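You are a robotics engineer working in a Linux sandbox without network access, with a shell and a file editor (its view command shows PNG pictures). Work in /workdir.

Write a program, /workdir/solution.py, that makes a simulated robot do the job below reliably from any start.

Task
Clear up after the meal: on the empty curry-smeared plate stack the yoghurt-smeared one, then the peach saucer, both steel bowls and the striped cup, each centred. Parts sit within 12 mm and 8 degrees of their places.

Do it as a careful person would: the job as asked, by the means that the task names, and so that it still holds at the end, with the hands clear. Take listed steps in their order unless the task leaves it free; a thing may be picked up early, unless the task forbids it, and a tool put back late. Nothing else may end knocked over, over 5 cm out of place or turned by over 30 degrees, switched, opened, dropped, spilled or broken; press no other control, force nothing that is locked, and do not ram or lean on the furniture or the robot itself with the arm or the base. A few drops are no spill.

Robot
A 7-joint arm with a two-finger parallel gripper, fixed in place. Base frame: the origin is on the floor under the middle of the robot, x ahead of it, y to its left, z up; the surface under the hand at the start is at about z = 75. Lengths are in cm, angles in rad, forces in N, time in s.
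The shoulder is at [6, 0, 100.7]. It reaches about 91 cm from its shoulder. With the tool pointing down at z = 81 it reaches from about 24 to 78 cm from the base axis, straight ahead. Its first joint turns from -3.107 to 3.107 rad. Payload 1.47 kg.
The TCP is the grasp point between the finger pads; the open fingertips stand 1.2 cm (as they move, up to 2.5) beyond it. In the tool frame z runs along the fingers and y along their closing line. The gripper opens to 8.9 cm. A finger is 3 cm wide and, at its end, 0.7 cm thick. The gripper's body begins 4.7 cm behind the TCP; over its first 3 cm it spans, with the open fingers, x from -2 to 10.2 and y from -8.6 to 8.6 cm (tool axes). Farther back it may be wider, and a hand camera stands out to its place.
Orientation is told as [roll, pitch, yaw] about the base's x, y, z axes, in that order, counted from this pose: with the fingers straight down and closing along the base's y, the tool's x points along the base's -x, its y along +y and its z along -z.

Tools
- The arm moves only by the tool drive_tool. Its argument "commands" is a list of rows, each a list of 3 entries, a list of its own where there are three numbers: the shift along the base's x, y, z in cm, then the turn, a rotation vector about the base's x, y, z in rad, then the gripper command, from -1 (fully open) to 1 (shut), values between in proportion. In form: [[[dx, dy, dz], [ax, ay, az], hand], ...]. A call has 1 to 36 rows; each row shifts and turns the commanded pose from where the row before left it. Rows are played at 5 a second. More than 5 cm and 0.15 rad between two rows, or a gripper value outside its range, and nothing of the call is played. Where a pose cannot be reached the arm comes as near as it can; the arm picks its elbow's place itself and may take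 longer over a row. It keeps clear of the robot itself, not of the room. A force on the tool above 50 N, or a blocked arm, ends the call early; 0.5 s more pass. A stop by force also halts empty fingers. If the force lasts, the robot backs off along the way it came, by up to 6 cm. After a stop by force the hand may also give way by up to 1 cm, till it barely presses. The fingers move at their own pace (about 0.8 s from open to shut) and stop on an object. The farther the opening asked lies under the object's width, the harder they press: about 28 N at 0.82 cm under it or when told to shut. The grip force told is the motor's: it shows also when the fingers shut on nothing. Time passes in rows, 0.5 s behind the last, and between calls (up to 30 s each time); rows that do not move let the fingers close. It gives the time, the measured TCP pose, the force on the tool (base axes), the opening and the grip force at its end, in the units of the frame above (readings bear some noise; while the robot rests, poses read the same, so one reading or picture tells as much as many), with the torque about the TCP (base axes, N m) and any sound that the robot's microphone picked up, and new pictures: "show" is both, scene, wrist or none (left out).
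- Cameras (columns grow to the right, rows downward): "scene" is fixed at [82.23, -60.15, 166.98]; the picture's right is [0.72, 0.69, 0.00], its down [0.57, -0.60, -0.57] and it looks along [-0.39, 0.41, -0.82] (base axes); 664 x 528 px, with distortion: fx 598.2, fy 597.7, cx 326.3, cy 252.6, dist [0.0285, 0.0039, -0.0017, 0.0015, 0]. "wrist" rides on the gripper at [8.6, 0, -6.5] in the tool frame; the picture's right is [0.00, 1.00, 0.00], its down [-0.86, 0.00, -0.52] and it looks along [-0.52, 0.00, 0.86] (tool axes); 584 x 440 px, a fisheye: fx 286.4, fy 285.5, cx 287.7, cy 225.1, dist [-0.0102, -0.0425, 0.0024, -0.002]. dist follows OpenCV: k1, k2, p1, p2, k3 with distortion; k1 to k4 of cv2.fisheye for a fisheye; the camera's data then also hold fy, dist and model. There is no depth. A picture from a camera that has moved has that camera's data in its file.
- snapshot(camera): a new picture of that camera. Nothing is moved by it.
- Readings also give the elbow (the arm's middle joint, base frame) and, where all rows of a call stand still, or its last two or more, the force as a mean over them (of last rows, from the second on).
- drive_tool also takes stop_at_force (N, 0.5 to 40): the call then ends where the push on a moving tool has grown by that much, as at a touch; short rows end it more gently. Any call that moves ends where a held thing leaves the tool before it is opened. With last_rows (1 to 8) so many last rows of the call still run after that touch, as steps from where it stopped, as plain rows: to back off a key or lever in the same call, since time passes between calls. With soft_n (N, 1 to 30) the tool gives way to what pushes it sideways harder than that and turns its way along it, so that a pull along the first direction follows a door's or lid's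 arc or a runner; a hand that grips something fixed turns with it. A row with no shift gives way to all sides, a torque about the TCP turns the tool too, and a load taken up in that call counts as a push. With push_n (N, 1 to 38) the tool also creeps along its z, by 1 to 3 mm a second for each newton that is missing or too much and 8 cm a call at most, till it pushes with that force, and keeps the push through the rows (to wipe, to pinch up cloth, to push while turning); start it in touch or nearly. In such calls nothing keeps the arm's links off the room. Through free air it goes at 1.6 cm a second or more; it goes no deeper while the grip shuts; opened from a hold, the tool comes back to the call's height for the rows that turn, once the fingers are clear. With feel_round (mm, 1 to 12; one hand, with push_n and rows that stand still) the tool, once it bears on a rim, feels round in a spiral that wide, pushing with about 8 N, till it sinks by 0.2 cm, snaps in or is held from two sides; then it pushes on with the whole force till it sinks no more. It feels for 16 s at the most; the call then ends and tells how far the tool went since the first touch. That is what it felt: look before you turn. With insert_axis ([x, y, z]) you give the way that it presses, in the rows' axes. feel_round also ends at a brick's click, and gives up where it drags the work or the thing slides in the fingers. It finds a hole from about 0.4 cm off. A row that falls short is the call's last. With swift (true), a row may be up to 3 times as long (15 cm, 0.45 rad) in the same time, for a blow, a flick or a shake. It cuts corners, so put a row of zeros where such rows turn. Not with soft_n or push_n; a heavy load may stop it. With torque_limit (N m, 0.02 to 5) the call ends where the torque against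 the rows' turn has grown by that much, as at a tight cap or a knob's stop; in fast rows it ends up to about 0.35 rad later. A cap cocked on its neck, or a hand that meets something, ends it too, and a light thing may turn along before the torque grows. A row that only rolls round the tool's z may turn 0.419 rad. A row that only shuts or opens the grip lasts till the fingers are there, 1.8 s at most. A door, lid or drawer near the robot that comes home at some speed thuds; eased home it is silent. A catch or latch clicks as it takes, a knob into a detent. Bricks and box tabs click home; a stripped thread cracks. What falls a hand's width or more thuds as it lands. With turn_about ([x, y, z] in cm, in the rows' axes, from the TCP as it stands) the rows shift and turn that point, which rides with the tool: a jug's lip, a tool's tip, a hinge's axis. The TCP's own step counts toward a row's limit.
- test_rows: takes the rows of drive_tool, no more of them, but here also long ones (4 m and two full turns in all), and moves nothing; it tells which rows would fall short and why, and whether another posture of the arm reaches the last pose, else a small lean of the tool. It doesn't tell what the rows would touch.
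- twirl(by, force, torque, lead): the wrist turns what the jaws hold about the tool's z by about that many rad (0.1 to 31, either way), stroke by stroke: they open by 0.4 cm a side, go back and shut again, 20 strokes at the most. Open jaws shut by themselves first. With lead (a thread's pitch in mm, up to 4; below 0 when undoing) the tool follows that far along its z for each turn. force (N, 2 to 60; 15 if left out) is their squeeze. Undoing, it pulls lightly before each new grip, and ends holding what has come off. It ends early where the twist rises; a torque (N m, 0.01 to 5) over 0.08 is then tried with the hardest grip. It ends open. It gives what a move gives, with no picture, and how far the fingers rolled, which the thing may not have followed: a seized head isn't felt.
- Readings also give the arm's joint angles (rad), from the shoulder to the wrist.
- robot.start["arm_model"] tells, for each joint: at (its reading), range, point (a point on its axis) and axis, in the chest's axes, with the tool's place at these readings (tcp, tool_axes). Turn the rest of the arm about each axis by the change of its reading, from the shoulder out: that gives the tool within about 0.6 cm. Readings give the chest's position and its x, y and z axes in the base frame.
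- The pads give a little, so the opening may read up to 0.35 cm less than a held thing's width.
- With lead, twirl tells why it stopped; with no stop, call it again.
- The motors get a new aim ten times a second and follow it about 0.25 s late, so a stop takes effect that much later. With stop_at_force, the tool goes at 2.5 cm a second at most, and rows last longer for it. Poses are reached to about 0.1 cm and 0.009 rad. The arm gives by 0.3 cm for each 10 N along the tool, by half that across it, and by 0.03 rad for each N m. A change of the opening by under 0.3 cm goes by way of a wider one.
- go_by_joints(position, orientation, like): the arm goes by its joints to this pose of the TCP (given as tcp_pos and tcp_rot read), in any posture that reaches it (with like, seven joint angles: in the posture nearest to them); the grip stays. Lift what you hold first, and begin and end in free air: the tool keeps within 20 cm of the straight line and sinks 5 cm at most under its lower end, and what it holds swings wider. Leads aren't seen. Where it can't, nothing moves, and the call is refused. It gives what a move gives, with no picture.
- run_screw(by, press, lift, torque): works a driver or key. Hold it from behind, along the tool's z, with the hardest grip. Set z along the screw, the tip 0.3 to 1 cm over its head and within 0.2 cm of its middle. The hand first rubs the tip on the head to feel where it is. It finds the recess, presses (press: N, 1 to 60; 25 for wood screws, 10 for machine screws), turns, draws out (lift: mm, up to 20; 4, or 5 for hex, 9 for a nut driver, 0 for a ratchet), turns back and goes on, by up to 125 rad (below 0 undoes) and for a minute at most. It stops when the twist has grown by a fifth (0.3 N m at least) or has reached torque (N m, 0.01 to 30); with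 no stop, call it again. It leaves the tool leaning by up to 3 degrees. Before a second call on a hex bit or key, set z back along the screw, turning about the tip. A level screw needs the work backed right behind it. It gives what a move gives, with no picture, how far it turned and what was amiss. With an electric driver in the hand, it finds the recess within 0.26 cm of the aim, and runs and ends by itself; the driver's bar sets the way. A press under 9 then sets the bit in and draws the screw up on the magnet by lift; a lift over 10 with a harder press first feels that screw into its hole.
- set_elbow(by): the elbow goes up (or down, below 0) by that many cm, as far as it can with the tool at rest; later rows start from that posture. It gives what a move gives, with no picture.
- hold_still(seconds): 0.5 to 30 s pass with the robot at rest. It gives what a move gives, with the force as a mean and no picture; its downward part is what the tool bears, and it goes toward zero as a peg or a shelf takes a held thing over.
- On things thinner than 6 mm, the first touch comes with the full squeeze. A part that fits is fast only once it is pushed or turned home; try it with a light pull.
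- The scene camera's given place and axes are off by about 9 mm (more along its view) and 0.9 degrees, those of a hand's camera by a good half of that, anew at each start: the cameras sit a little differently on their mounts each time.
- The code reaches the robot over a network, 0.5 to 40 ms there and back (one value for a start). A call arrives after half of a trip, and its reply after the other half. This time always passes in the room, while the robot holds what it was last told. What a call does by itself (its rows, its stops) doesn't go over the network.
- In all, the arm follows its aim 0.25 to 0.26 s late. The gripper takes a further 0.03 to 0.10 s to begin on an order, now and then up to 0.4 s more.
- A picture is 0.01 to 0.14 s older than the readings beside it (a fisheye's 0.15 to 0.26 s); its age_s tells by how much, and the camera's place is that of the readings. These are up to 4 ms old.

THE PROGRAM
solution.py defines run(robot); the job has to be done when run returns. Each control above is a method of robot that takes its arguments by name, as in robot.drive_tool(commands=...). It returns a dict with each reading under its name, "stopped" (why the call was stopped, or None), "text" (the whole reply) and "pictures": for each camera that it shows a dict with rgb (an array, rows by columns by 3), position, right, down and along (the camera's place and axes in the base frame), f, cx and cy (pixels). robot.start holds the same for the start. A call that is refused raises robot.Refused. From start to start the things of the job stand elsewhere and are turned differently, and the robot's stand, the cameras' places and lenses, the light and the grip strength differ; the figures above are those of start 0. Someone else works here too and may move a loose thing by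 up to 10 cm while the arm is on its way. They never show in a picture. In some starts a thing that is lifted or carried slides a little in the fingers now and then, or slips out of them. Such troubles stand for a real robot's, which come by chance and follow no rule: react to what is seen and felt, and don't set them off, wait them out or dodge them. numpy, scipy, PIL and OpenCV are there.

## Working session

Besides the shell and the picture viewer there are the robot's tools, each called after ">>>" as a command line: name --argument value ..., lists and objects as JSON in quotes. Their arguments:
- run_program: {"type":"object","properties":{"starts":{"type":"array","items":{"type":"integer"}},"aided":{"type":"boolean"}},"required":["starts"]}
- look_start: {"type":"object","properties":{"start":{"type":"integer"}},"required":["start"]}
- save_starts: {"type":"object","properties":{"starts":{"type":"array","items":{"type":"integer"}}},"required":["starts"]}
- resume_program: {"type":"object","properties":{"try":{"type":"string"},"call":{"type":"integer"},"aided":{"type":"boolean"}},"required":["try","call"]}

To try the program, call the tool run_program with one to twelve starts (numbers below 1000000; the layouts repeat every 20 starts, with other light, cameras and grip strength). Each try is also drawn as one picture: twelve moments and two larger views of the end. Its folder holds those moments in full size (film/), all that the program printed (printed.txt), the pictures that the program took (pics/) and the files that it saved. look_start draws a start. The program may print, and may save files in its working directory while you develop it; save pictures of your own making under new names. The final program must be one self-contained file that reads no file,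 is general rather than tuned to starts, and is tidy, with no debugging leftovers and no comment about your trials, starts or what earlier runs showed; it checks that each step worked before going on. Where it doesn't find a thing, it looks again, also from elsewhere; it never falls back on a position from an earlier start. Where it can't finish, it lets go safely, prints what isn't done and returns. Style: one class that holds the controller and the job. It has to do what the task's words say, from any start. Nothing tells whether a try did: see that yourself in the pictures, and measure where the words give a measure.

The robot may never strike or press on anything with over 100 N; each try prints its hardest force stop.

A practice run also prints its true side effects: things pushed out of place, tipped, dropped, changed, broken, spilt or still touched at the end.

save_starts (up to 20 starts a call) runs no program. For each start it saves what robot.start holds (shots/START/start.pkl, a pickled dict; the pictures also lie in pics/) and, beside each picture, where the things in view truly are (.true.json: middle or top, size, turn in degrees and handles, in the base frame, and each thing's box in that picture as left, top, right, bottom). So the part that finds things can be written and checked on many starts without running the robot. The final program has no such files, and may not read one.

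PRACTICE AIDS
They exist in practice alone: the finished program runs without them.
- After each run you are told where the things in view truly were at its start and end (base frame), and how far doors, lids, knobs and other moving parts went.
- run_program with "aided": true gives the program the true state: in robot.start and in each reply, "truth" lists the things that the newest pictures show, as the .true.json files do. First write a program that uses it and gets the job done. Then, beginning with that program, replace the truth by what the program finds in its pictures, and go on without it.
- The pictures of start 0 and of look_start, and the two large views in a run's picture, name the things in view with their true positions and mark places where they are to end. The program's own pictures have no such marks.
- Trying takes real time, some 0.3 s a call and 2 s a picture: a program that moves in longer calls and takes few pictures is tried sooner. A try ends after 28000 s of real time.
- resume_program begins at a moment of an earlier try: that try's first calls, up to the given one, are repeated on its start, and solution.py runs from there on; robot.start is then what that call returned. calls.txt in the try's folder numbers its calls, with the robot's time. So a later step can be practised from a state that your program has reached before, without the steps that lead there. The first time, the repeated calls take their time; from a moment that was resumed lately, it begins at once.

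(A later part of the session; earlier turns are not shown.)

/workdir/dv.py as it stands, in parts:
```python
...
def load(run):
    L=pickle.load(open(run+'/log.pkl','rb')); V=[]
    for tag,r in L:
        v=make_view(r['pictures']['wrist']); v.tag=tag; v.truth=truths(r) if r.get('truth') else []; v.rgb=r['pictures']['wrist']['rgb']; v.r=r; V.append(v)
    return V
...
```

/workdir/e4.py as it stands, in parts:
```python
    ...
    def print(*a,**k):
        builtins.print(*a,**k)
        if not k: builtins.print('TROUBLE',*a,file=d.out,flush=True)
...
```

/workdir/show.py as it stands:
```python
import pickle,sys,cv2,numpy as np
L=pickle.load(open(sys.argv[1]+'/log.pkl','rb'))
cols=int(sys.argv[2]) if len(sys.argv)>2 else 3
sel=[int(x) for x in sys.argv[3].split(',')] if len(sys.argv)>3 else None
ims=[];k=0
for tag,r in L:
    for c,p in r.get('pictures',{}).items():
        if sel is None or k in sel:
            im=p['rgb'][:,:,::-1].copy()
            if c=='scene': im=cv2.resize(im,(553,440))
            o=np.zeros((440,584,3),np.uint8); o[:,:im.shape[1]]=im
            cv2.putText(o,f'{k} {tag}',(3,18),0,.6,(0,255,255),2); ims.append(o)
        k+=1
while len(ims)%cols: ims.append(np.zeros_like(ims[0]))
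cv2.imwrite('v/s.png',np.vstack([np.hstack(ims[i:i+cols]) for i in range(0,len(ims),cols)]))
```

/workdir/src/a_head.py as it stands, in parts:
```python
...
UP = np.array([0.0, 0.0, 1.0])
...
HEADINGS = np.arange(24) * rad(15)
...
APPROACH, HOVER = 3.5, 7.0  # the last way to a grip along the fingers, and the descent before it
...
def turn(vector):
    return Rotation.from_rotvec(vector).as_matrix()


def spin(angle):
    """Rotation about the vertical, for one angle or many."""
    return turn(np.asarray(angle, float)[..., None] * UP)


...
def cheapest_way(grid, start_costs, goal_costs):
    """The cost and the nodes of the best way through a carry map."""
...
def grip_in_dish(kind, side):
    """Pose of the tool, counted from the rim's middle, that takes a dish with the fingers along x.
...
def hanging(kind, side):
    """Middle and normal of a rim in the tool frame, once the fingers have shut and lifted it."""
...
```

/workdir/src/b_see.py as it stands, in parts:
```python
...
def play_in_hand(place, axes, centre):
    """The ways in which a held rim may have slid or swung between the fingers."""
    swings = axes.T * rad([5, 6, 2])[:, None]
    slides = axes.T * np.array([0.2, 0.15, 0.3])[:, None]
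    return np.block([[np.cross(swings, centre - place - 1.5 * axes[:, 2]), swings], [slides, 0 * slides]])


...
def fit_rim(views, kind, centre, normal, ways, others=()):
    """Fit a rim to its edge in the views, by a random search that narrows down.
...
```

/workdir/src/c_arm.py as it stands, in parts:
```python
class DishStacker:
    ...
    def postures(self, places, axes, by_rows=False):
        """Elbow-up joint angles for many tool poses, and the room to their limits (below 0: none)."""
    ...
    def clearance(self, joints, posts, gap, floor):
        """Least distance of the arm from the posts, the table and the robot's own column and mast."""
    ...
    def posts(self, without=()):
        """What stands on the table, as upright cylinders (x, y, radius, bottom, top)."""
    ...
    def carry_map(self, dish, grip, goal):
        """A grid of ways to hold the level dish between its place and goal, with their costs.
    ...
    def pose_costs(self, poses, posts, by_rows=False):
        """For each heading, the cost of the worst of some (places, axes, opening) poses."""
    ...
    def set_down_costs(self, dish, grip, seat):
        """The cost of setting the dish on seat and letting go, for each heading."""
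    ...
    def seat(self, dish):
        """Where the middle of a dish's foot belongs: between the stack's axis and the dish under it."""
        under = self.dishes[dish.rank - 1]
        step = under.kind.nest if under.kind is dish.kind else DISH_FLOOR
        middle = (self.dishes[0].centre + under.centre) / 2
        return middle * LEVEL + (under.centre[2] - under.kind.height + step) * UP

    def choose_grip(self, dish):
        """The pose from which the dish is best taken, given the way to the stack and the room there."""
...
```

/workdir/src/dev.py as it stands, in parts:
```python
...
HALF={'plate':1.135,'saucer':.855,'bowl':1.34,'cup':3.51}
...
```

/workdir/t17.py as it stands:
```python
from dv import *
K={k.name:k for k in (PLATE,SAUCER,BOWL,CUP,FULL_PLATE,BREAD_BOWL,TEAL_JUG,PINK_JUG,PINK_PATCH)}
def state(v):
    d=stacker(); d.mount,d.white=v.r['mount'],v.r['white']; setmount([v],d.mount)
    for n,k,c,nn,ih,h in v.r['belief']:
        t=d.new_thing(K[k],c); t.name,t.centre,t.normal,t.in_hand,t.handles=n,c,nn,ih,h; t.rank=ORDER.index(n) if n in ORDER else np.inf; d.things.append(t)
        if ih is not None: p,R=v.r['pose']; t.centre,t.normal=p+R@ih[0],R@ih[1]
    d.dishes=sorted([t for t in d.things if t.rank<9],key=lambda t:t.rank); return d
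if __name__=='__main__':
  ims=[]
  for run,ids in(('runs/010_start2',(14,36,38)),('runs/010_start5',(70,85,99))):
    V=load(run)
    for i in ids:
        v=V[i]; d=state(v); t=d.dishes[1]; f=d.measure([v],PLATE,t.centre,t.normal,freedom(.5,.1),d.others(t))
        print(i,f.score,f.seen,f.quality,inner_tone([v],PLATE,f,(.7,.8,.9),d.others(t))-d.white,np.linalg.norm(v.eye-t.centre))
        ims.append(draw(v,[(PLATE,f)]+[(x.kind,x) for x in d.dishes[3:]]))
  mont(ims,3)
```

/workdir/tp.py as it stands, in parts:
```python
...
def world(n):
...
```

View /workdir/v/s.png

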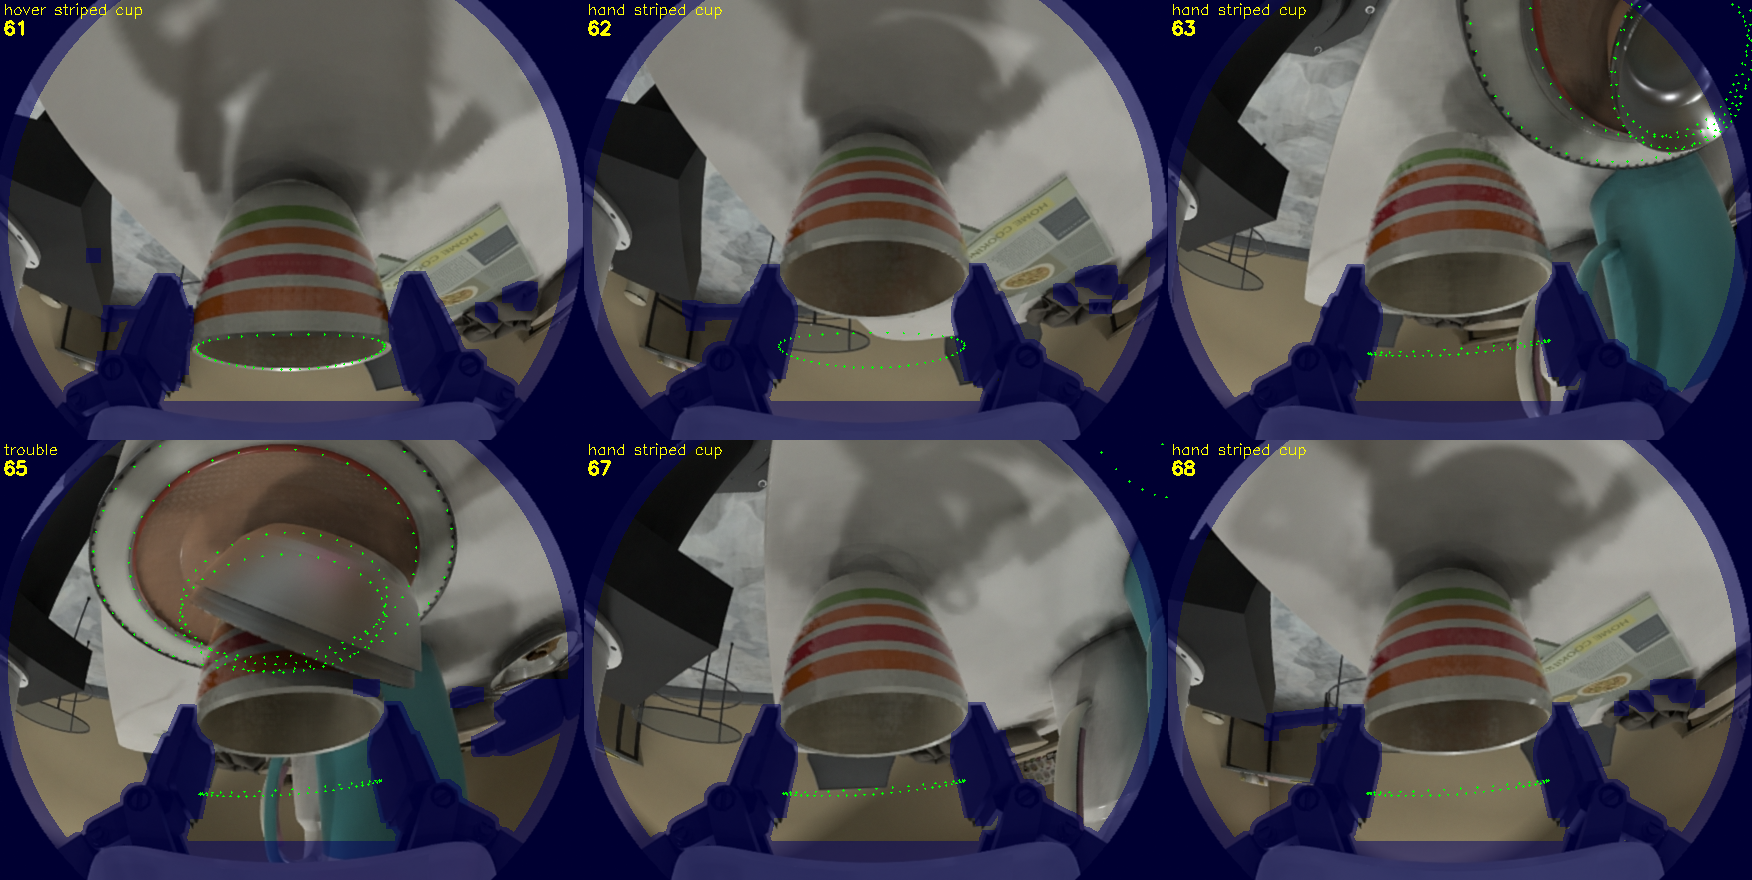

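```bash
cd /workdir; grep -n -E "THING|TROUBLE|GRIP|HOVER|INSPECT peach|stopped" runs/013_start58/log.txt | cut -c1-200 | head -60; python3 - <<'E'
import pickle
L=pickle.load(open('runs/013_start58/log.pkl','rb'))
for i,(t,r) in enumerate(L):
    h=[(x['name'],x.get('centre'),x.get('size'),x.get('yaw'),x.get('tilt')) for x in r.get('truth') or [] if 'pick' in x['name'] or 'cap' in x['name']]
    if h and i<50: print(i,t,h)
E
```

```text
18:THING yoghurt plate [29.7  19.8  77.52] 
19:THING curry plate [29.86 38.41 77.52] 
20:THING plate with food [68.51 45.91 77.75] 
21:THING peach saucer [41.94 51.39 76.95] 
22:THING second steel bowl [ 29.32 -22.41  77.84] 
23:THING first steel bowl [58.63 -4.43 77.84] 
24:THING striped cup [27.33  3.58 81.9 ] [279.]
25:THING teal jug [47.01 29.12 97.1 ] [207.]
26:THING pink jug [55.36 13.08 99.4 ] [180.]
27:THING bread bowl [ 67.36 -21.52  79.4 ] 
28:THING part of the toothpick holder [26.19 52.6  77.9 ] 
29:THING part of the toothpick holder [28.22 53.74 77.9 ] 
30:THING part of the toothpick holder [27.   55.29 77.9 ] 
31:THING part of the toothpick holder [29.   56.29 77.9 ] 
36:  GRIP 135 1 
41:  HOVER True err [-0.23  0.26 -0.02] tilt 0.0/0
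44:  HOVER True err [-0.23  0.26 -0.02] tilt 0.0/0
47:  HOVER True err [-0.23  0.26 -0.02] tilt 0.0/0
58:   . drive t 77.0 dt 2.0 [23.87 44.29 80.96] 0.6 [-0.9, 0.0, -2.2] q [ 1.52  0.79  0.01  1.56 -0.69  1.63 -2.12]  stopped in row 8: the force on the tool changed by as much as was asked; the com 
70:INSPECT peach saucer [41.85 51.04 76.95] [17.51  0.  ] err [ 0.15  0.04 -0.  ] tilt 0.0/0 | base err [0.18 0.13 0.3 ] tilt 0.5/1
71:  GRIP 180 -1 
75:  HOVER True err [ 0.12  0.05 -0.  ] tilt 0.0/0
78:  HOVER True err [ 0.12  0.05 -0.  ] tilt 0.0/0
79:   . drive t 105.1 dt 1.8 [33.81 51.02 78.98] 1.95 [0.2, 0.5, 0.3] q [ 1.29  0.57 -0.02  1.93 -1.2   0.8   0.66]  stopped in row 6: the force on the tool changed by as much as was asked; the com 
80:TROUBLE peach saucer: the hand met something on its way to the peach saucer
90:INSPECT peach saucer [41.89 51.   76.95] [17.63  0.  ] err [ 0.19 -0.   -0.  ] tilt 0.0/0 | base err [-0.03  0.17  0.3 ] tilt 0.5/1
91:  GRIP 180 -1 
95:  HOVER True err [-0.06 -0.   -0.  ] tilt 0.0/0
98:  HOVER True err [-0.06 -0.   -0.  ] tilt 0.0/0
99:   . drive t 133.6 dt 1.9 [33.57 51.02 79.  ] 1.95 [0.5, -0.8, 0.3] q [ 1.28  0.57 -0.    1.93 -1.19  0.81  0.65]  stopped in row 6: the force on the tool changed by as much as was asked; the com 
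100:TROUBLE peach saucer: the hand met something on its way to the peach saucer
110:INSPECT peach saucer [41.89 51.07 76.95] [17.62  0.  ] err [ 0.19  0.07 -0.  ] tilt 0.0/0 | base err [0.03 0.19 0.3 ] tilt 0.5/1
111:  GRIP 180 -1 
115:  HOVER True err [ 0.06 -0.   -0.  ] tilt 0.0/0
118:  HOVER True err [ 0.06 -0.   -0.  ] tilt 0.0/0
119:   . drive t 161.0 dt 2.0 [34.   51.08 78.75] 1.95 [0.4, -0.9, -0.2] q [ 1.29  0.58 -0.02  1.92 -1.19  0.81  0.65]  stopped in row 7: the force on the tool changed by as much as was asked; the com
120:TROUBLE peach saucer: the hand met something on its way to the peach saucer
130:INSPECT peach saucer [41.85 51.05 76.95] [17.55  0.  ] err [ 0.15  0.05 -0.  ] tilt 0.0/0 | base err [-0.06  0.31  0.3 ] tilt 0.5/1
131:  GRIP 180 -1 
135:  HOVER True err [ 0.06 -0.   -0.  ] tilt 0.0/0
138:  HOVER True err [ 0.06 -0.   -0.  ] tilt 0.0/0
139:   . drive t 187.9 dt 1.9 [33.82 50.93 78.84] 1.95 [0.4, 0.0, 0.0] q [ 1.3   0.57 -0.03  1.93 -1.2   0.8   0.66]  stopped in row 7: the force on the tool changed by as much as was asked; the com 
140:TROUBLE peach saucer: the hand met something on its way to the peach saucer
150:INSPECT peach saucer [41.85 51.04 76.95] [17.57  0.  ] err [ 0.15  0.04 -0.  ] tilt 0.0/0 | base err [-0.04  0.26  0.3 ] tilt 0.5/1
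151:  GRIP 180 -1 
155:  HOVER True err [ 0.14  0.03 -0.  ] tilt 0.0/0
158:  HOVER True err [ 0.14  0.03 -0.  ] tilt 0.0/0
161:  HOVER True err [ 0.14  0.03 -0.  ] tilt 0.0/0
172:   . drive t 229.9 dt 3.0 [22.58 36.53 80.06] 0.4 [0.0, 0.7, -0.8] q [ 1.47  0.12  0.01  2.63 -1.61  0.83  1.08]  stopped in row 12: the force on the tool changed by as much as was asked; the co 
181:INSPECT peach saucer [29.59 38.4  78.09] [0.45 1.74] err [0.11 0.02 0.03] tilt 1.7/1 | base err [0.11 0.1  0.3 ] tilt 0.5/1
190:  GRIP 240 1 
194:  HOVER True err [ 0.08 -0.04  0.  ] tilt 0.0/0
197:  HOVER True err [ 0.08 -0.04  0.  ] tilt 0.0/0
200:  HOVER True err [ 0.08 -0.04  0.  ] tilt 0.0/0
214:   . drive t 302.4 dt 3.2 [27.19 42.83 80.22] 0.56 [0.3, -0.5, 0.3] q [ 0.64  0.68  0.76  1.79 -0.77  1.4  -1.93]  stopped in row 14: the force on the tool changed by as much as was asked; the co 
233:  GRIP 60 1 
238:  HOVER True err [0.09 0.2  0.  ] tilt 0.0/0
241:  HOVER True err [0.09 0.2  0.  ] tilt 0.0/0
244:  HOVER True err [0.09 0.2  0.  ] tilt 0.0/0
256:   . drive t 370.0 dt 2.9 [27.32 42.97 81.91] 0.59 [-0.5, 0.6, 0.8] q [ 0.72  0.6   0.65  1.8  -0.69  1.37 -1.98]  stopped in row 12: the force on the tool changed by as much as was asked; the co 
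0 survey [('holder cap', [25.5, 51.6, 76.4], [2.9, 2.9, 1.1], -49.0, 90), ('toothpick holder', [27.9, 53.9, 76.4], [2.9, 2.9, 6.2], -46.0, 90)]
1 survey [('holder cap', [25.5, 51.6, 76.4], [2.9, 2.9, 1.1], -49.0, 90), ('toothpick holder', [27.9, 53.9, 76.4], [2.9, 2.9, 6.2], -46.0, 90)]
7 survey [('holder cap', [25.5, 51.6, 76.4], [2.9, 2.9, 1.1], -49.0, 90), ('toothpick holder', [27.9, 53.9, 76.4], [2.9, 2.9, 6.2], -46.0, 90)]
8 survey [('holder cap', [25.5, 51.6, 76.4], [2.9, 2.9, 1.1], -49.0, 90), ('toothpick holder', [27.9, 53.9, 76.4], [2.9, 2.9, 6.2], -46.0, 90)]
9 look yoghurt plate [('holder cap', [25.5, 51.6, 76.4], [2.9, 2.9, 1.1], -49.0, 90), ('toothpick holder', [27.9, 53.9, 76.4], [2.9, 2.9, 6.2], -46.0, 90)]
10 look yoghurt plate [('holder cap', [25.5, 51.6, 76.4], [2.9, 2.9, 1.1], -49.0, 90), ('toothpick holder', [27.9, 53.9, 76.4], [2.9, 2.9, 6.2], -46.0, 90)]
11 hover yoghurt plate [('holder cap', [25.5, 51.6, 76.4], [2.9, 2.9, 1.1], -49.0, 90), ('toothpick holder', [27.9, 53.9, 76.4], [2.9, 2.9, 6.2], -46.0, 90)]
12 hover yoghurt plate [('holder cap', [25.5, 51.6, 76.4], [2.9, 2.9, 1.1], -49.0, 90), ('toothpick holder', [27.9, 53.9, 76.4], [2.9, 2.9, 6.2], -46.0, 90)]
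13 hover yoghurt plate [('holder cap', [25.5, 51.6, 76.4], [2.9, 2.9, 1.1], -49.0, 90), ('toothpick holder', [27.9, 53.9, 76.4], [2.9, 2.9, 6.2], -46.0, 90)]
14 hand yoghurt plate [('holder cap', [25.5, 51.6, 76.4], [2.9, 2.9, 1.1], -49.0, 90), ('toothpick holder', [27.9, 53.9, 76.4], [2.9, 2.9, 6.2], -46.0, 90)]
15 hand yoghurt plate [('holder cap', [25.5, 51.6, 76.4], [2.9, 2.9, 1.1], -49.0, 90), ('toothpick holder', [27.9, 53.9, 76.4], [2.9, 2.9, 6.2], -46.0, 90)]
16 hand yoghurt plate [('holder cap', [25.5, 51.6, 76.4], [2.9, 2.9, 1.1], -49.0, 90), ('toothpick holder', [27.9, 53.9, 76.4], [2.9, 2.9, 6.2], -46.0, 90)]
17 look yoghurt plate [('holder cap', [25.5, 51.6, 76.4], [2.9, 2.9, 1.1], -49.0, 90), ('toothpick holder', [27.9, 53.9, 76.4], [2.9, 2.9, 6.2], -46.0, 90)]
18 look yoghurt plate [('holder cap', [25.5, 51.6, 76.4], [2.9, 2.9, 1.1], -49.0, 90), ('toothpick holder', [27.9, 53.9, 76.4], [2.9, 2.9, 6.2], -46.0, 90)]
19 look peach saucer [('toothpick holder', [27.9, 53.9, 76.4], [2.9, 2.9, 6.2], -46.0, 90), ('holder cap', [25.5, 51.6, 76.4], [2.9, 2.9, 1.1], -49.0, 90)]
20 look peach saucer [('toothpick holder', [27.9, 53.9, 76.4], [2.9, 2.9, 6.2], -46.0, 90), ('holder cap', [25.5, 51.6, 76.4], [2.9, 2.9, 1.1], -49.0, 90)]
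21 hover peach saucer [('toothpick holder', [27.9, 53.9, 76.4], [2.9, 2.9, 6.2], -46.0, 90), ('holder cap', [25.5, 51.6, 76.4], [2.9, 2.9, 1.1], -49.0, 90)]
22 hover peach saucer [('toothpick holder', [27.9, 53.9, 76.4], [2.9, 2.9, 6.2], -46.0, 90), ('holder cap', [25.5, 51.6, 76.4], [2.9, 2.9, 1.1], -49.0, 90)]
23 trouble [('toothpick holder', [27.9, 54.5, 76.4], [2.9, 2.9, 6.2], 135.0, 90), ('holder cap', [25.3, 51.9, 76.5], [2.9, 2.9, 1.1], -47.0, 90)]
24 trouble [('holder cap', [25.3, 51.9, 76.5], [2.9, 2.9, 1.1], -45.0, 90), ('toothpick holder', [27.9, 54.5, 76.4], [2.9, 2.9, 6.2], 135.0, 90)]
25 trouble [('holder cap', [25.3, 51.9, 76.5], [2.9, 2.9, 1.1], -45.0, 90), ('toothpick holder', [27.9, 54.5, 76.4], [2.9, 2.9, 6.2], 135.0, 90)]
26 look peach saucer [('toothpick holder', [27.9, 54.5, 76.4], [2.9, 2.9, 6.2], 135.0, 90), ('holder cap', [25.3, 51.9, 76.5], [2.9, 2.9, 1.1], -45.0, 90)]
27 look peach saucer [('toothpick holder', [27.9, 54.5, 76.4], [2.9, 2.9, 6.2], 135.0, 90), ('holder cap', [25.3, 51.9, 76.5], [2.9, 2.9, 1.1], -45.0, 90)]
28 hover peach saucer [('toothpick holder', [27.9, 54.5, 76.4], [2.9, 2.9, 6.2], 135.0, 90), ('holder cap', [25.3, 51.9, 76.5], [2.9, 2.9, 1.1], -45.0, 90)]
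29 hover peach saucer [('toothpick holder', [27.9, 54.5, 76.4], [2.9, 2.9, 6.2], 135.0, 90), ('holder cap', [25.3, 51.9, 76.5], [2.9, 2.9, 1.1], -45.0, 90)]
30 trouble [('toothpick holder', [28.1, 54.8, 76.5], [2.9, 2.9, 6.2], -42.0, 90), ('holder cap', [25.4, 51.9, 76.4], [2.9, 2.9, 1.1], 138.0, 90)]
31 trouble [('holder cap', [25.3, 51.9, 76.4], [2.9, 2.9, 1.1], 137.0, 90), ('toothpick holder', [28.2, 54.7, 76.4], [2.9, 2.9, 6.2], 137.0, 90)]
32 trouble [('holder cap', [25.3, 51.9, 76.4], [2.9, 2.9, 1.1], 137.0, 90), ('toothpick holder', [28.2, 54.7, 76.4], [2.9, 2.9, 6.2], 137.0, 90)]
33 look peach saucer [('toothpick holder', [28.2, 54.7, 76.4], [2.9, 2.9, 6.2], 137.0, 90), ('holder cap', [25.3, 51.9, 76.4], [2.9, 2.9, 1.1], 137.0, 90)]
34 look peach saucer [('toothpick holder', [28.2, 54.7, 76.4], [2.9, 2.9, 6.2], 137.0, 90), ('holder cap', [25.3, 51.9, 76.4], [2.9, 2.9, 1.1], 137.0, 90)]
35 hover peach saucer [('toothpick holder', [28.2, 54.7, 76.4], [2.9, 2.9, 6.2], 137.0, 90), ('holder cap', [25.3, 51.9, 76.4], [2.9, 2.9, 1.1], 137.0, 90)]
36 hover peach saucer [('toothpick holder', [28.2, 54.7, 76.4], [2.9, 2.9, 6.2], 137.0, 90), ('holder cap', [25.3, 51.9, 76.4], [2.9, 2.9, 1.1], 137.0, 90)]
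37 trouble [('toothpick holder', [28.2, 54.9, 76.4], [2.9, 2.9, 6.2], 139.0, 90), ('holder cap', [25.3, 51.9, 76.4], [2.9, 2.9, 1.1], -46.0, 90)]
38 trouble [('holder cap', [25.3, 51.9, 76.4], [2.9, 2.9, 1.1], -45.0, 90), ('toothpick holder', [28.2, 54.9, 76.4], [2.9, 2.9, 6.2], 139.0, 90)]
39 trouble [('holder cap', [25.3, 51.9, 76.4], [2.9, 2.9, 1.1], -45.0, 90), ('toothpick holder', [28.2, 54.9, 76.4], [2.9, 2.9, 6.2], 139.0, 90)]
40 look peach saucer [('toothpick holder', [28.2, 54.9, 76.4], [2.9, 2.9, 6.2], 139.0, 90), ('holder cap', [25.3, 51.9, 76.4], [2.9, 2.9, 1.1], -45.0, 90)]
41 look peach saucer [('toothpick holder', [28.2, 54.9, 76.4], [2.9, 2.9, 6.2], 139.0, 90), ('holder cap', [25.3, 51.9, 76.4], [2.9, 2.9, 1.1], -45.0, 90)]
42 hover peach saucer [('toothpick holder', [28.2, 54.9, 76.4], [2.9, 2.9, 6.2], 139.0, 90), ('holder cap', [25.3, 51.9, 76.4], [2.9, 2.9, 1.1], -45.0, 90)]
43 hover peach saucer [('toothpick holder', [28.2, 54.9, 76.4], [2.9, 2.9, 6.2], 139.0, 90), ('holder cap', [25.3, 51.9, 76.4], [2.9, 2.9, 1.1], -45.0, 90)]
44 trouble [('toothpick holder', [28.2, 54.9, 76.4], [2.9, 2.9, 6.2], 139.0, 90), ('holder cap', [25.2, 52.0, 76.4], [2.9, 2.9, 1.1], -46.0, 90)]
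45 trouble [('holder cap', [25.2, 52.0, 76.4], [2.9, 2.9, 1.1], -46.0, 90), ('toothpick holder', [28.2, 54.9, 76.4], [2.9, 2.9, 6.2], 139.0, 90)]
46 trouble [('holder cap', [25.2, 52.0, 76.4], [2.9, 2.9, 1.1], -46.0, 90), ('toothpick holder', [28.2, 54.9, 76.4], [2.9, 2.9, 6.2], 139.0, 90)]
47 look peach saucer [('toothpick holder', [28.2, 54.9, 76.4], [2.9, 2.9, 6.2], 139.0, 90), ('holder cap', [25.2, 52.0, 76.4], [2.9, 2.9, 1.1], -46.0, 90)]
48 look peach saucer [('toothpick holder', [28.2, 54.9, 76.4], [2.9, 2.9, 6.2], 139.0, 90), ('holder cap', [25.2, 52.0, 76.4], [2.9, 2.9, 1.1], -46.0, 90)]
49 hover peach saucer [('toothpick holder', [28.2, 54.9, 76.4], [2.9, 2.9, 6.2], 139.0, 90), ('holder cap', [25.2, 52.0, 76.4], [2.9, 2.9, 1.1], -46.0, 90)]
```

```bash
cd /workdir; cat > t21.py <<'E'
import resource
from tp import *
m=lambda:resource.getrusage(resource.RUSAGE_SELF).ru_maxrss/1024
print('start',m())
d,o,Rz,ang=world(5)
print(len(d.posts()))
for dish in d.dishes[1:]:
    k=dish.kind; seat=d.seat(dish); dish.origin=dish.centre-k.height*UP; t=time.time()
    d.choose_grip(dish); print(dish.name,m(),time.time()-t); dish.centre=seat+k.height*UP
E
python3 t21.py
```

```text
start 96.8359375
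33
yoghurt plate 305.5546875 1.397594690322876
peach saucer 305.5546875 1.4032139778137207
first steel bowl 644.01171875 3.5239202976226807
second steel bowl 767.19921875 4.380131483078003
striped cup 767.19921875 3.1167569160461426
```

```bash
cd /workdir; cat > t22.py <<'E'
from tp import *
for n in map(int,sys.argv[2:]):
    d,o,Rz,ang=world(n); R=int(sys.argv[1])
    for dish in d.dishes[1:R]: dish.centre=d.seat(dish)+dish.kind.height*UP
    dish=d.dishes[R]; kind=dish.kind; seat=d.seat(dish); dish.origin=dish.centre-kind.height*UP
    print(n,np.degrees(ang),dish.centre,Rz.T@(dish.centre-o))
    turns=spin(HEADINGS); posts=d.posts([dish])
    for side in (1,-1):
        place,axes=grip_in_dish(kind,side); places,tools=dish.centre+turns@place,turns@axes
        back=places-APPROACH*tools[:,:,2]
        costs=d.pose_costs([(places,tools,kind.gap),(back,tools,kind.gap),(back+HOVER*UP,tools,kind.gap)],posts)
        j,sp=d.postures(places,tools); room=d.clearance(j,posts,kind.gap,70)
        tool=turn([0,kind.sag,0])@axes; grip=-tool@hanging(kind,side)[0],tool
        grid=d.carry_map(dish,grip,seat); grid.cost[grid.starts]=np.minimum(grid.cost[grid.starts],200); sd=d.set_down_costs(dish,grip,seat)
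        for k in range(24):
            if sp[k]>0:
                c=np.full(24,np.inf); c[k]=0
                tot,way=cheapest_way(grid,c,sd)
                print(side,round(np.degrees(HEADINGS[k]-ang))%360,f'spare {sp[k]:.2f} room {room[k]:.1f} pick {costs[k]:.0f} carry {tot:.0f} end {round(np.degrees(HEADINGS[way[-1]%24]-ang))%360} sd {sd[k]:.0f}',j[k])
E
python3 t22.py 2 18
```

```text
18 0.0 [41.7  51.   76.95] [41.7  51.   76.95]
1 135 spare 0.34 room 2.9 pick inf carry 278 end 135 sd 11 [ 1.31  1.24  0.    0.74 -0.66  1.62 -2.49]
1 150 spare 0.54 room -0.2 pick 3269 carry 75 end 135 sd 62 [ 1.32  0.93  0.    1.32 -0.79  1.28 -2.48]
1 165 spare 0.53 room -1.1 pick inf carry 76 end 135 sd 80 [ 1.31  0.74  0.    1.66 -0.98  1.02 -2.49]
1 180 spare 0.54 room -0.9 pick 11512 carry 78 end 135 sd 32 [ 1.26  0.6   0.    1.91 -1.22  0.8  -2.47]
1 195 spare 0.39 room -1.3 pick inf carry 81 end 135 sd 63 [ 1.17  0.5   0.    2.08 -1.55  0.59 -2.43]
1 210 spare 0.20 room -1.5 pick inf carry 84 end 135 sd inf [ 1.06  0.44  0.    2.15 -1.98  0.4  -2.31]
1 225 spare 0.04 room -1.5 pick inf carry 196 end 135 sd inf [ 0.97  0.44  0.    2.13 -2.57  0.24 -2.  ]
1 255 spare 0.14 room -3.2 pick inf carry 791 end 135 sd inf [ 0.9   0.44  0.    2.16  2.15  0.34 -0.91]
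1 270 spare 0.33 room -7.5 pick inf carry 1191 end 135 sd inf [ 0.78  0.47  0.    2.12  1.68  0.53 -0.75]
1 285 spare 0.53 room -9.1 pick inf carry 1591 end 135 sd inf [ 0.69  0.56  0.    1.98  1.32  0.73 -0.68]
1 300 spare 0.75 room -7.4 pick inf carry 1991 end 135 sd inf [ 0.62  0.69  0.    1.75  1.05  0.95 -0.66]
1 315 spare 0.99 room -5.7 pick inf carry 2391 end 135 sd inf [ 0.6   0.86  0.    1.44  0.85  1.19 -0.66]
1 330 spare 0.59 room -5.4 pick inf carry 2791 end 135 sd inf [ 0.6   1.1   0.    0.99  0.7   1.48 -0.67]
-1 135 spare 0.34 room 3.1 pick inf carry 276 end 135 sd 11 [ 1.31  1.24  0.    0.74 -0.66  1.62  0.65]
-1 150 spare 0.92 room -0.2 pick 3238 carry 74 end 135 sd 62 [ 1.32  0.93  0.    1.32 -0.79  1.28  0.66]
-1 165 spare 0.82 room -1.1 pick inf carry 76 end 135 sd 80 [ 1.31  0.74  0.    1.66 -0.98  1.02  0.66]
-1 180 spare 0.60 room -0.9 pick 11523 carry 75 end 195 sd 23 [ 1.26  0.6   0.    1.91 -1.22  0.8   0.67]
-1 195 spare 0.39 room -1.3 pick inf carry 73 end 195 sd 11 [ 1.17  0.5   0.    2.08 -1.55  0.59  0.72]
-1 210 spare 0.20 room -1.5 pick inf carry 75 end 195 sd 78 [ 1.06  0.44  0.    2.15 -1.98  0.4   0.84]
-1 225 spare 0.04 room -1.5 pick inf carry 81 end 195 sd inf [ 0.97  0.44  0.    2.13 -2.57  0.24  1.14]
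-1 255 spare 0.14 room -2.6 pick inf carry 686 end 195 sd inf [0.9  0.44 0.   2.16 2.15 0.34 2.23]
-1 270 spare 0.33 room -7.5 pick inf carry 1086 end 195 sd inf [0.78 0.47 0.   2.12 1.68 0.53 2.4 ]
-1 285 spare 0.53 room -9.1 pick inf carry 1486 end 195 sd inf [0.69 0.56 0.   1.98 1.32 0.73 2.46]
-1 300 spare 0.53 room -7.4 pick inf carry 1886 end 195 sd inf [0.62 0.69 0.   1.75 1.05 0.95 2.48]
-1 315 spare 0.53 room -5.7 pick inf carry 2286 end 195 sd inf [0.6  0.86 0.   1.44 0.85 1.19 2.48]
-1 330 spare 0.54 room -5.4 pick inf carry 2686 end 195 sd inf [0.6  1.1  0.   0.99 0.7  1.48 2.48]
```

```bash
cd /workdir; python3 show.py runs/013_start58 2 20,22,23,24
```

```text
(no output)
```

View /workdir/v/s.png

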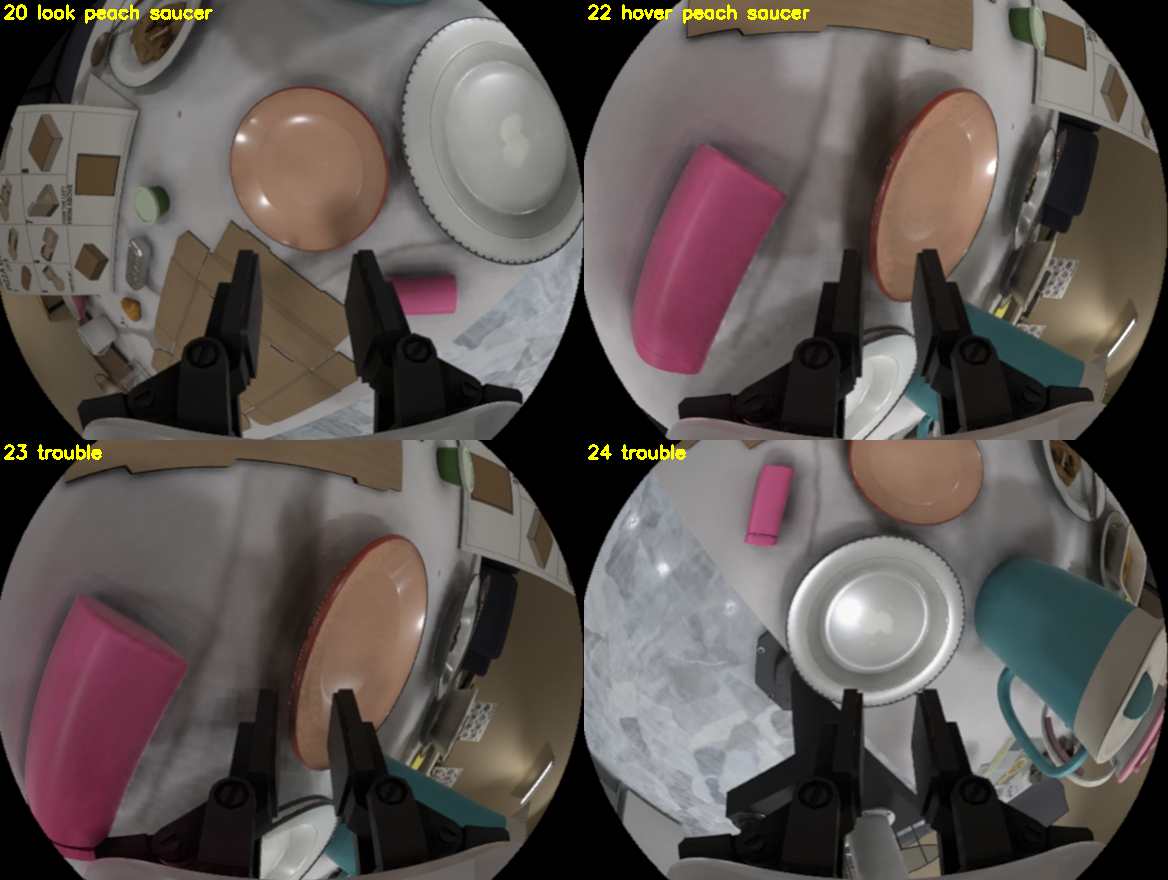

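```bash
cd /workdir; python3 - <<'E'
import glob,re,numpy as np
for r in sorted(glob.glob('runs/01[0-3]*')):
    for l in open(r+'/log.txt'):
        m=re.match(r'  HAND (\d+) \[(.*?)\] ([\d.]+) err \[(.*?)\] tilt ([\d.]+)/(\d+)',l)
        if m:
            s=np.array(m[2].split(),float); e=np.array(m[4].split(),float)
            if np.linalg.norm(e)>0.7 or np.linalg.norm(s)>1.2 or abs(float(m[5])-float(m[6]))>5: print(r[5:],l.strip()[:90])
E
```

```text
010_start5 HAND 98 [ 0.45 -0.04 -0.14] 1.7 err [0.05 0.62 0.43] tilt 2.0/0
010_start5 HAND 99 [ 0.55 -0.11 -0.25] 2.7 err [0.   0.73 0.5 ] tilt 1.4/2Traceback (most recent call last):
  File "<stdin>", line 3, in <module>
FileNotFoundError: [Errno 2] No such file or directory: 'runs/011_start2/log.txt'
```

```bash
cd /workdir; python3 - <<'E'
import glob,re,numpy as np
n=0
for r in sorted(glob.glob('runs/01[0-3]*/log.txt')):
    for l in open(r):
        m=re.match(r'  HAND (\d+) \[(.*?)\] ([\d.]+) err \[(.*?)\] tilt ([\d.]+)/(\d+)',l)
        if m:
            n+=1
            s=np.array(m[2].split(),float); e=np.array(m[4].split(),float)
            if np.linalg.norm(e)>0.7 or np.linalg.norm(s)>1.2 or abs(float(m[5])-float(m[6]))>5: print(r[5:-8],l.strip()[:90])
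print(n)
E
grep -h TROUBLE runs/01[23]*/log.txt | sort | uniq -c
```

```text
010_start5 HAND 98 [ 0.45 -0.04 -0.14] 1.7 err [0.05 0.62 0.43] tilt 2.0/0
010_start5 HAND 99 [ 0.55 -0.11 -0.25] 2.7 err [0.   0.73 0.5 ] tilt 1.4/2
012_start23 HAND 15 [-1.05 -1.25  0.62] 9.6 err [-0.33  0.76  0.49] tilt 9.0/8
013_start40 HAND 43 [-0.08  0.23  0.5 ] 1.6 err [ 0.25 -0.1   0.67] tilt 1.5/1
013_start40 HAND 44 [0.   0.18 0.49] 2.3 err [0.24 0.22 0.69] tilt 1.4/2
013_start40 HAND 45 [0.   0.16 0.43] 2.0 err [0.16 0.32 0.76] tilt 0.4/3
013_start40 HAND 46 [-0.03  0.23  0.38] 1.1 err [0.25 0.23 0.72] tilt 0.9/3
013_start55 HAND 39 [-0.14  0.37  0.8 ] 4.7 err [0.35 0.3  0.54] tilt 0.3/1
013_start55 HAND 62 [-0.18  0.11  0.28] 10.1 err [-0.23 -0.05  2.32] tilt 10.3/0
013_start55 HAND 63 [-0.18  0.11  0.28] 10.1 err [-0.02 -0.01  2.17] tilt 0.1/5
013_start55 HAND 64 [-0.18  0.11  0.28] 10.1 err [-0.04  0.03  2.09] tilt 0.1/6
013_start55 HAND 66 [-0.18  0.11  0.28] 10.1 err [-0.04 -0.01  2.14] tilt 0.1/5
013_start55 HAND 67 [-0.18  0.11  0.28] 10.1 err [-0.08  0.03  2.16] tilt 0.1/6
013_start55 HAND 68 [1.3  0.12 1.86] 8.3 err [ 0.24 -0.07  0.1 ] tilt 1.7/3
013_start55 HAND 69 [1.27 0.13 1.83] 8.1 err [ 0.18 -0.11  0.11] tilt 0.4/1
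013_start55 HAND 110 [ 0.39  0.06 -0.37] 2.2 err [0.02 0.66 0.28] tilt 3.2/1
379
     14 TROUBLE All dishes are stacked on the curry plate.
      1 TROUBLE Stopped: the striped cup doesn't sit in its place. Not stacked: striped cup.
      1 TROUBLE first steel bowl: a pose was out of reach
      3 TROUBLE first steel bowl: the first steel bowl has been moved
      4 TROUBLE peach saucer: the hand met something on its way to the peach saucer
      4 TROUBLE peach saucer: the peach saucer has been moved
      3 TROUBLE second steel bowl: stopped in row 2: the held thing left the tool; the commanded pose is now the measured one
      2 TROUBLE second steel bowl: stopped in row 3: the held thing left the tool; the commanded pose is now the measured one
      1 TROUBLE striped cup: the striped cup didn't meet the stack at its height
      5 TROUBLE striped cup: the striped cup isn't to be seen
      1 TROUBLE striped cup: the striped cup slipped out
      1 TROUBLE yoghurt plate: the yoghurt plate slipped out
```

```bash
cd /workdir; grep -n -E "TROUBLE.*(left the tool|slipped|out of reach)" runs/01[23]*/log.txt | cut -c1-120; f=$(grep -l "left the tool" runs/01[23]*/log.txt | head -1); grep -n -B8 -A3 "TROUBLE.*left the tool" $f | cut -c1-200 | head -60
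```

```text
runs/012_start22/log.txt:212:TROUBLE second steel bowl: stopped in row 2: the held thing left the tool; the commanded po
runs/012_start22/log.txt:231:TROUBLE second steel bowl: stopped in row 2: the held thing left the tool; the commanded po
runs/012_start23/log.txt:57:TROUBLE yoghurt plate: the yoghurt plate slipped out
runs/012_start23/log.txt:200:TROUBLE second steel bowl: stopped in row 3: the held thing left the tool; the commanded po
runs/012_start32/log.txt:212:TROUBLE second steel bowl: stopped in row 3: the held thing left the tool; the commanded po
runs/012_start36/log.txt:138:TROUBLE first steel bowl: a pose was out of reach
runs/012_start36/log.txt:201:TROUBLE second steel bowl: stopped in row 2: the held thing left the tool; the commanded po
runs/013_start44/log.txt:220:TROUBLE striped cup: the striped cup slipped out
204-INSPECT second steel bowl [29.58 38.25 80.89] [0.75 9.71] err [-0.01  0.06  0.17] tilt 9.7/13 | base err [0.07 0.03 0.28] tilt 1.0/1
205-NUDGE second steel bowl
206-   . drive t 294.1 dt 1.9 [28.45 42.07 95.25] 0.2 [-0.1, 0.7, 0.3] q [ 1.1   0.22  0.04  1.78 -0.12  1.38 -1.96]   
207-   . go_by t 295.4 dt 1.3 [29.44 38.64 88.07] 0.2 [-0.2, -0.5, 0.3] q [ 1.    0.05  0.02  2.24  0.    0.85 -2.12] dq 0.02  
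208-   . drive t 298.4 dt 3.0 [29.42 38.58 82.21] 0.2 [-0.1, -0.6, -0.9] q [ 1.    0.17  0.03  2.29 -0.01  0.68 -2.12]   
209-   . drive t 300.9 dt 2.5 [29.36 38.59 80.9 ] 0.2 [-0.3, -0.7, 0.3] q [ 0.99  0.2   0.03  2.3  -0.01  0.64 -2.11]  stopped in row 10: the force on the tool changed by as much as was asked; the co 
210-   . drive t 303.2 dt 2.3 [29.55 38.12 80.14] 0.02 [-0.6, 0.4, 5.4] q [ 0.98  0.2   0.03  2.33 -0.01  0.61 -2.12]   
211-   . drive t 304.2 dt 1.0 [29.51 37.98 80.38] 0.41 [0.5, 1.1, 0.2] q [ 0.98  0.19  0.04  2.33 -0.01  0.62 -2.12]  stopped in row 2: the held thing left the tool; the commanded pose is now the me 
212:TROUBLE second steel bowl: stopped in row 2: the held thing left the tool; the commanded pose is now the measured one
213-   . drive t 305.8 dt 1.6 [29.48 37.91 80.34] 2.0 [-0.3, 0.6, -0.7] q [ 0.98  0.19  0.04  2.33 -0.01  0.62 -2.12]   
214-   . drive t 307.3 dt 1.5 [29.43 37.9  82.91] 2.0 [-0.4, -0.1, -0.3] q [ 0.98  0.13  0.04  2.32 -0.01  0.69 -2.12]   
215-   . drive t 310.8 dt 3.5 [29.4  37.94 89.88] 2.0 [-0.4, 0.8, 0.8] q [ 0.96  0.01  0.05  2.24  0.    0.89 -2.12]   
--
223-INSPECT second steel bowl [29.56 37.84 80.41] [0.23 5.83] err [-0.22 -0.    0.28] tilt 5.8/1 | base err [0.02 0.08 0.28] tilt 1.0/1
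224-NUDGE second steel bowl
225-   . drive t 322.9 dt 1.9 [26.6  41.19 95.85] 0.4 [1.2, 0.0, 0.9] q [ 1.11  0.1   0.09  1.93 -0.22  1.28 -2.37]   
226-   . go_by t 324.2 dt 1.3 [29.83 37.89 87.54] 0.4 [-0.2, 0.8, 0.8] q [ 0.98  0.05  0.03  2.26  0.    0.83 -2.66] dq 0.03  
227-   . drive t 327.1 dt 2.9 [29.77 37.95 81.65] 0.4 [-0.3, -0.9, -0.1] q [ 0.97  0.17  0.04  2.31 -0.01  0.66 -2.65]   
228-   . drive t 329.8 dt 2.7 [29.78 37.98 80.2 ] 0.4 [-0.2, -0.1, 1.3] q [ 0.96  0.2   0.05  2.32 -0.01  0.62 -2.65]  stopped in row 11: the force on the tool changed by as much as was asked; the co 
229-   . drive t 332.1 dt 2.3 [29.71 38.14 80.12] 0.0 [0.5, -0.8, 5.6] q [ 0.97  0.2   0.04  2.33 -0.03  0.61 -2.63]   
230-   . drive t 333.0 dt 0.9 [29.6  38.06 80.26] 0.39 [0.4, 0.9, 0.0] q [ 0.96  0.2   0.05  2.32 -0.02  0.62 -2.63]  stopped in row 2: the held thing left the tool; the commanded pose is now the me 
231:TROUBLE second steel bowl: stopped in row 2: the held thing left the tool; the commanded pose is now the measured one
232-   . drive t 334.6 dt 1.6 [29.6  38.04 80.25] 1.99 [-0.4, -0.6, -0.2] q [ 0.96  0.2   0.05  2.32 -0.02  0.62 -2.63]   
233-   . drive t 336.1 dt 1.5 [29.57 38.02 82.95] 1.99 [0.3, 0.5, 0.3] q [ 0.96  0.14  0.06  2.31 -0.01  0.69 -2.64]   
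234-   . drive t 339.7 dt 3.6 [29.54 37.87 89.87] 1.99 [0.6, 0.2, 0.9] q [ 0.94  0.01  0.07  2.24 -0.    0.89 -2.65]   
```

```bash
cd /workdir; cat > t23.py <<'E'
from t17 import *
def cands(d,dish,v,gripped,last):
    place,axes=v.r['pose']; out=[]
    down=-axes[2]
    starts=[(gripped,1),(last,1),(last,3)]+[((gripped[0]+s*down,gripped[1]),1.5) for s in (1,2,3)]
    for (m,n),play in starts:
        c=place+axes@m; rim=fit_rim([v],dish.kind,c,axes@n,play*play_in_hand(place,axes,c)); out.append(rim)
    return out
for run,ids in (('runs/013_start55',(39,62,63,64,66,67,68,77,110)),('runs/012_start23',(14,15)),('runs/013_start40',(42,43,44,46)),('runs/013_start44',range(55,66))):
    V=load(run); g=None; prev=None
    for i,v in enumerate(V):
        if not v.tag.startswith('hand'): 
            if v.tag!='trouble': g=None
            continue
        d=state(v); dish=[t for t in d.dishes if t.in_hand is not None]
        if not dish: continue
        dish=dish[0]
        if g is None: g=dish.in_hand
        if i in ids:
            T=[t for t in v.truth if t.kind is dish.kind]
            R=cands(d,dish,v,g,dish.in_hand)
            def err(r):
                return min([np.linalg.norm(r.centre-HALF[dish.kind.name]*(r.normal-UP)-t.centre) for t in T],default=np.nan)
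            print(run[5:],i,dish.name[:8],v.r['gap'],' | '.join(f'{r.score:.2f} s{r.seen:.1f} e{err(r):.1f}' for r in R))
E
python3 t23.py
```

```text
013_start55 39 first st 0.58 0.93 s0.7 e0.6 | 0.91 s0.7 e0.5 | 0.93 s0.7 e0.4 | 0.91 s0.7 e0.6 | 0.93 s0.7 e0.4 | 0.62 s0.7 e0.4
013_start55 62 striped  7.26 0.47 s0.7 e2.2 | 0.47 s0.7 e2.2 | 0.03 s0.7 e1.6 | 0.91 s0.8 e0.2 | 0.90 s0.8 e0.2 | 0.90 s0.8 e0.2
013_start55 63 striped  7.19 0.18 s0.6 e2.2 | 0.39 s0.6 e1.7 | 0.22 s0.7 e0.9 | 0.94 s0.8 e0.2 | 0.93 s0.8 e0.1 | 0.91 s0.8 e0.1
013_start55 64 striped  7.19 0.13 s0.6 e2.2 | 0.13 s0.6 e1.7 | 0.17 s0.7 e0.7 | 0.93 s0.8 e0.2 | 0.95 s0.8 e0.2 | 0.98 s0.7 e0.2
013_start55 66 striped  7.19 0.13 s0.6 e2.4 | 0.12 s0.6 e1.8 | 0.13 s0.7 e0.7 | 0.92 s0.8 e0.3 | 0.94 s0.8 e0.1 | 0.95 s0.7 e0.2
013_start55 67 striped  7.19 0.33 s0.6 e1.6 | 0.36 s0.6 e1.6 | 0.09 s0.7 e0.7 | 0.93 s0.8 e0.2 | 0.93 s0.8 e0.1 | 0.90 s0.8 e0.1
013_start55 68 striped  7.19 0.14 s0.6 e2.3 | 0.16 s0.6 e1.9 | 0.96 s0.7 e0.3 | 0.96 s0.8 e0.2 | 0.95 s0.7 e0.2 | 0.95 s0.7 e0.2
013_start55 77 striped  7.22 0.90 s0.7 e0.3 | 0.90 s0.7 e0.3 | 0.90 s0.7 e0.5 | 0.90 s0.7 e0.6 | 0.38 s0.9 e2.6 | 0.45 s0.9 e3.1
013_start55 110 striped  7.24 0.77 s0.6 e0.2 | 0.77 s0.6 e0.3 | 0.94 s0.5 e0.9 | 0.66 s0.7 e0.2 | 0.32 s0.9 e2.1 | 0.35 s0.9 e3.0
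012_start23 14 yoghurt  0.71 0.95 s0.7 e0.2 | 0.95 s0.7 e0.2 | 0.93 s0.7 e0.2 | 0.90 s0.7 e0.3 | 0.43 s0.7 e1.6 | 0.38 s0.7 e1.9
012_start23 15 yoghurt  0.31 0.96 s0.6 e0.9 | 0.97 s0.6 e0.9 | 0.99 s0.6 e1.1 | 0.99 s0.6 e1.1 | 0.54 s0.7 e1.5 | 0.60 s0.7 e0.7
013_start40 42 first st 0.57 0.85 s0.7 e0.1 | 0.88 s0.7 e0.1 | 0.87 s0.7 e0.3 | 0.87 s0.7 e0.1 | 0.88 s0.7 e0.2 | 0.56 s0.7 e1.0
013_start40 43 first st 0.53 0.85 s0.7 e0.5 | 0.84 s0.7 e0.5 | 0.87 s0.7 e0.3 | 0.87 s0.7 e0.4 | 0.87 s0.7 e0.3 | 0.47 s0.7 e0.9
013_start40 44 first st 0.53 0.78 s0.7 e0.5 | 0.82 s0.7 e0.6 | 0.83 s0.7 e0.6 | 0.80 s0.7 e0.5 | 0.73 s0.7 e0.5 | 0.40 s0.7 e2.9
013_start40 46 first st 0.53 0.92 s0.7 e0.6 | 0.95 s0.7 e0.4 | 0.92 s0.7 e0.4 | 0.93 s0.7 e0.5 | 0.95 s0.7 e0.3 | 0.76 s0.7 e0.1
013_start44 59 striped  7.28 0.88 s0.7 e0.4 | 0.88 s0.7 e0.4 | 0.88 s0.7 e0.6 | 0.59 s0.7 e0.6 | 0.58 s0.8 e2.2 | 0.48 s0.9 e2.6
013_start44 60 striped  6.43 0.50 s0.6 e3.6 | 0.48 s0.6 e3.6 | 0.65 s0.7 e2.1 | 0.64 s0.6 e2.8 | 0.96 s0.9 e0.7 | 0.97 s0.9 e0.8
```

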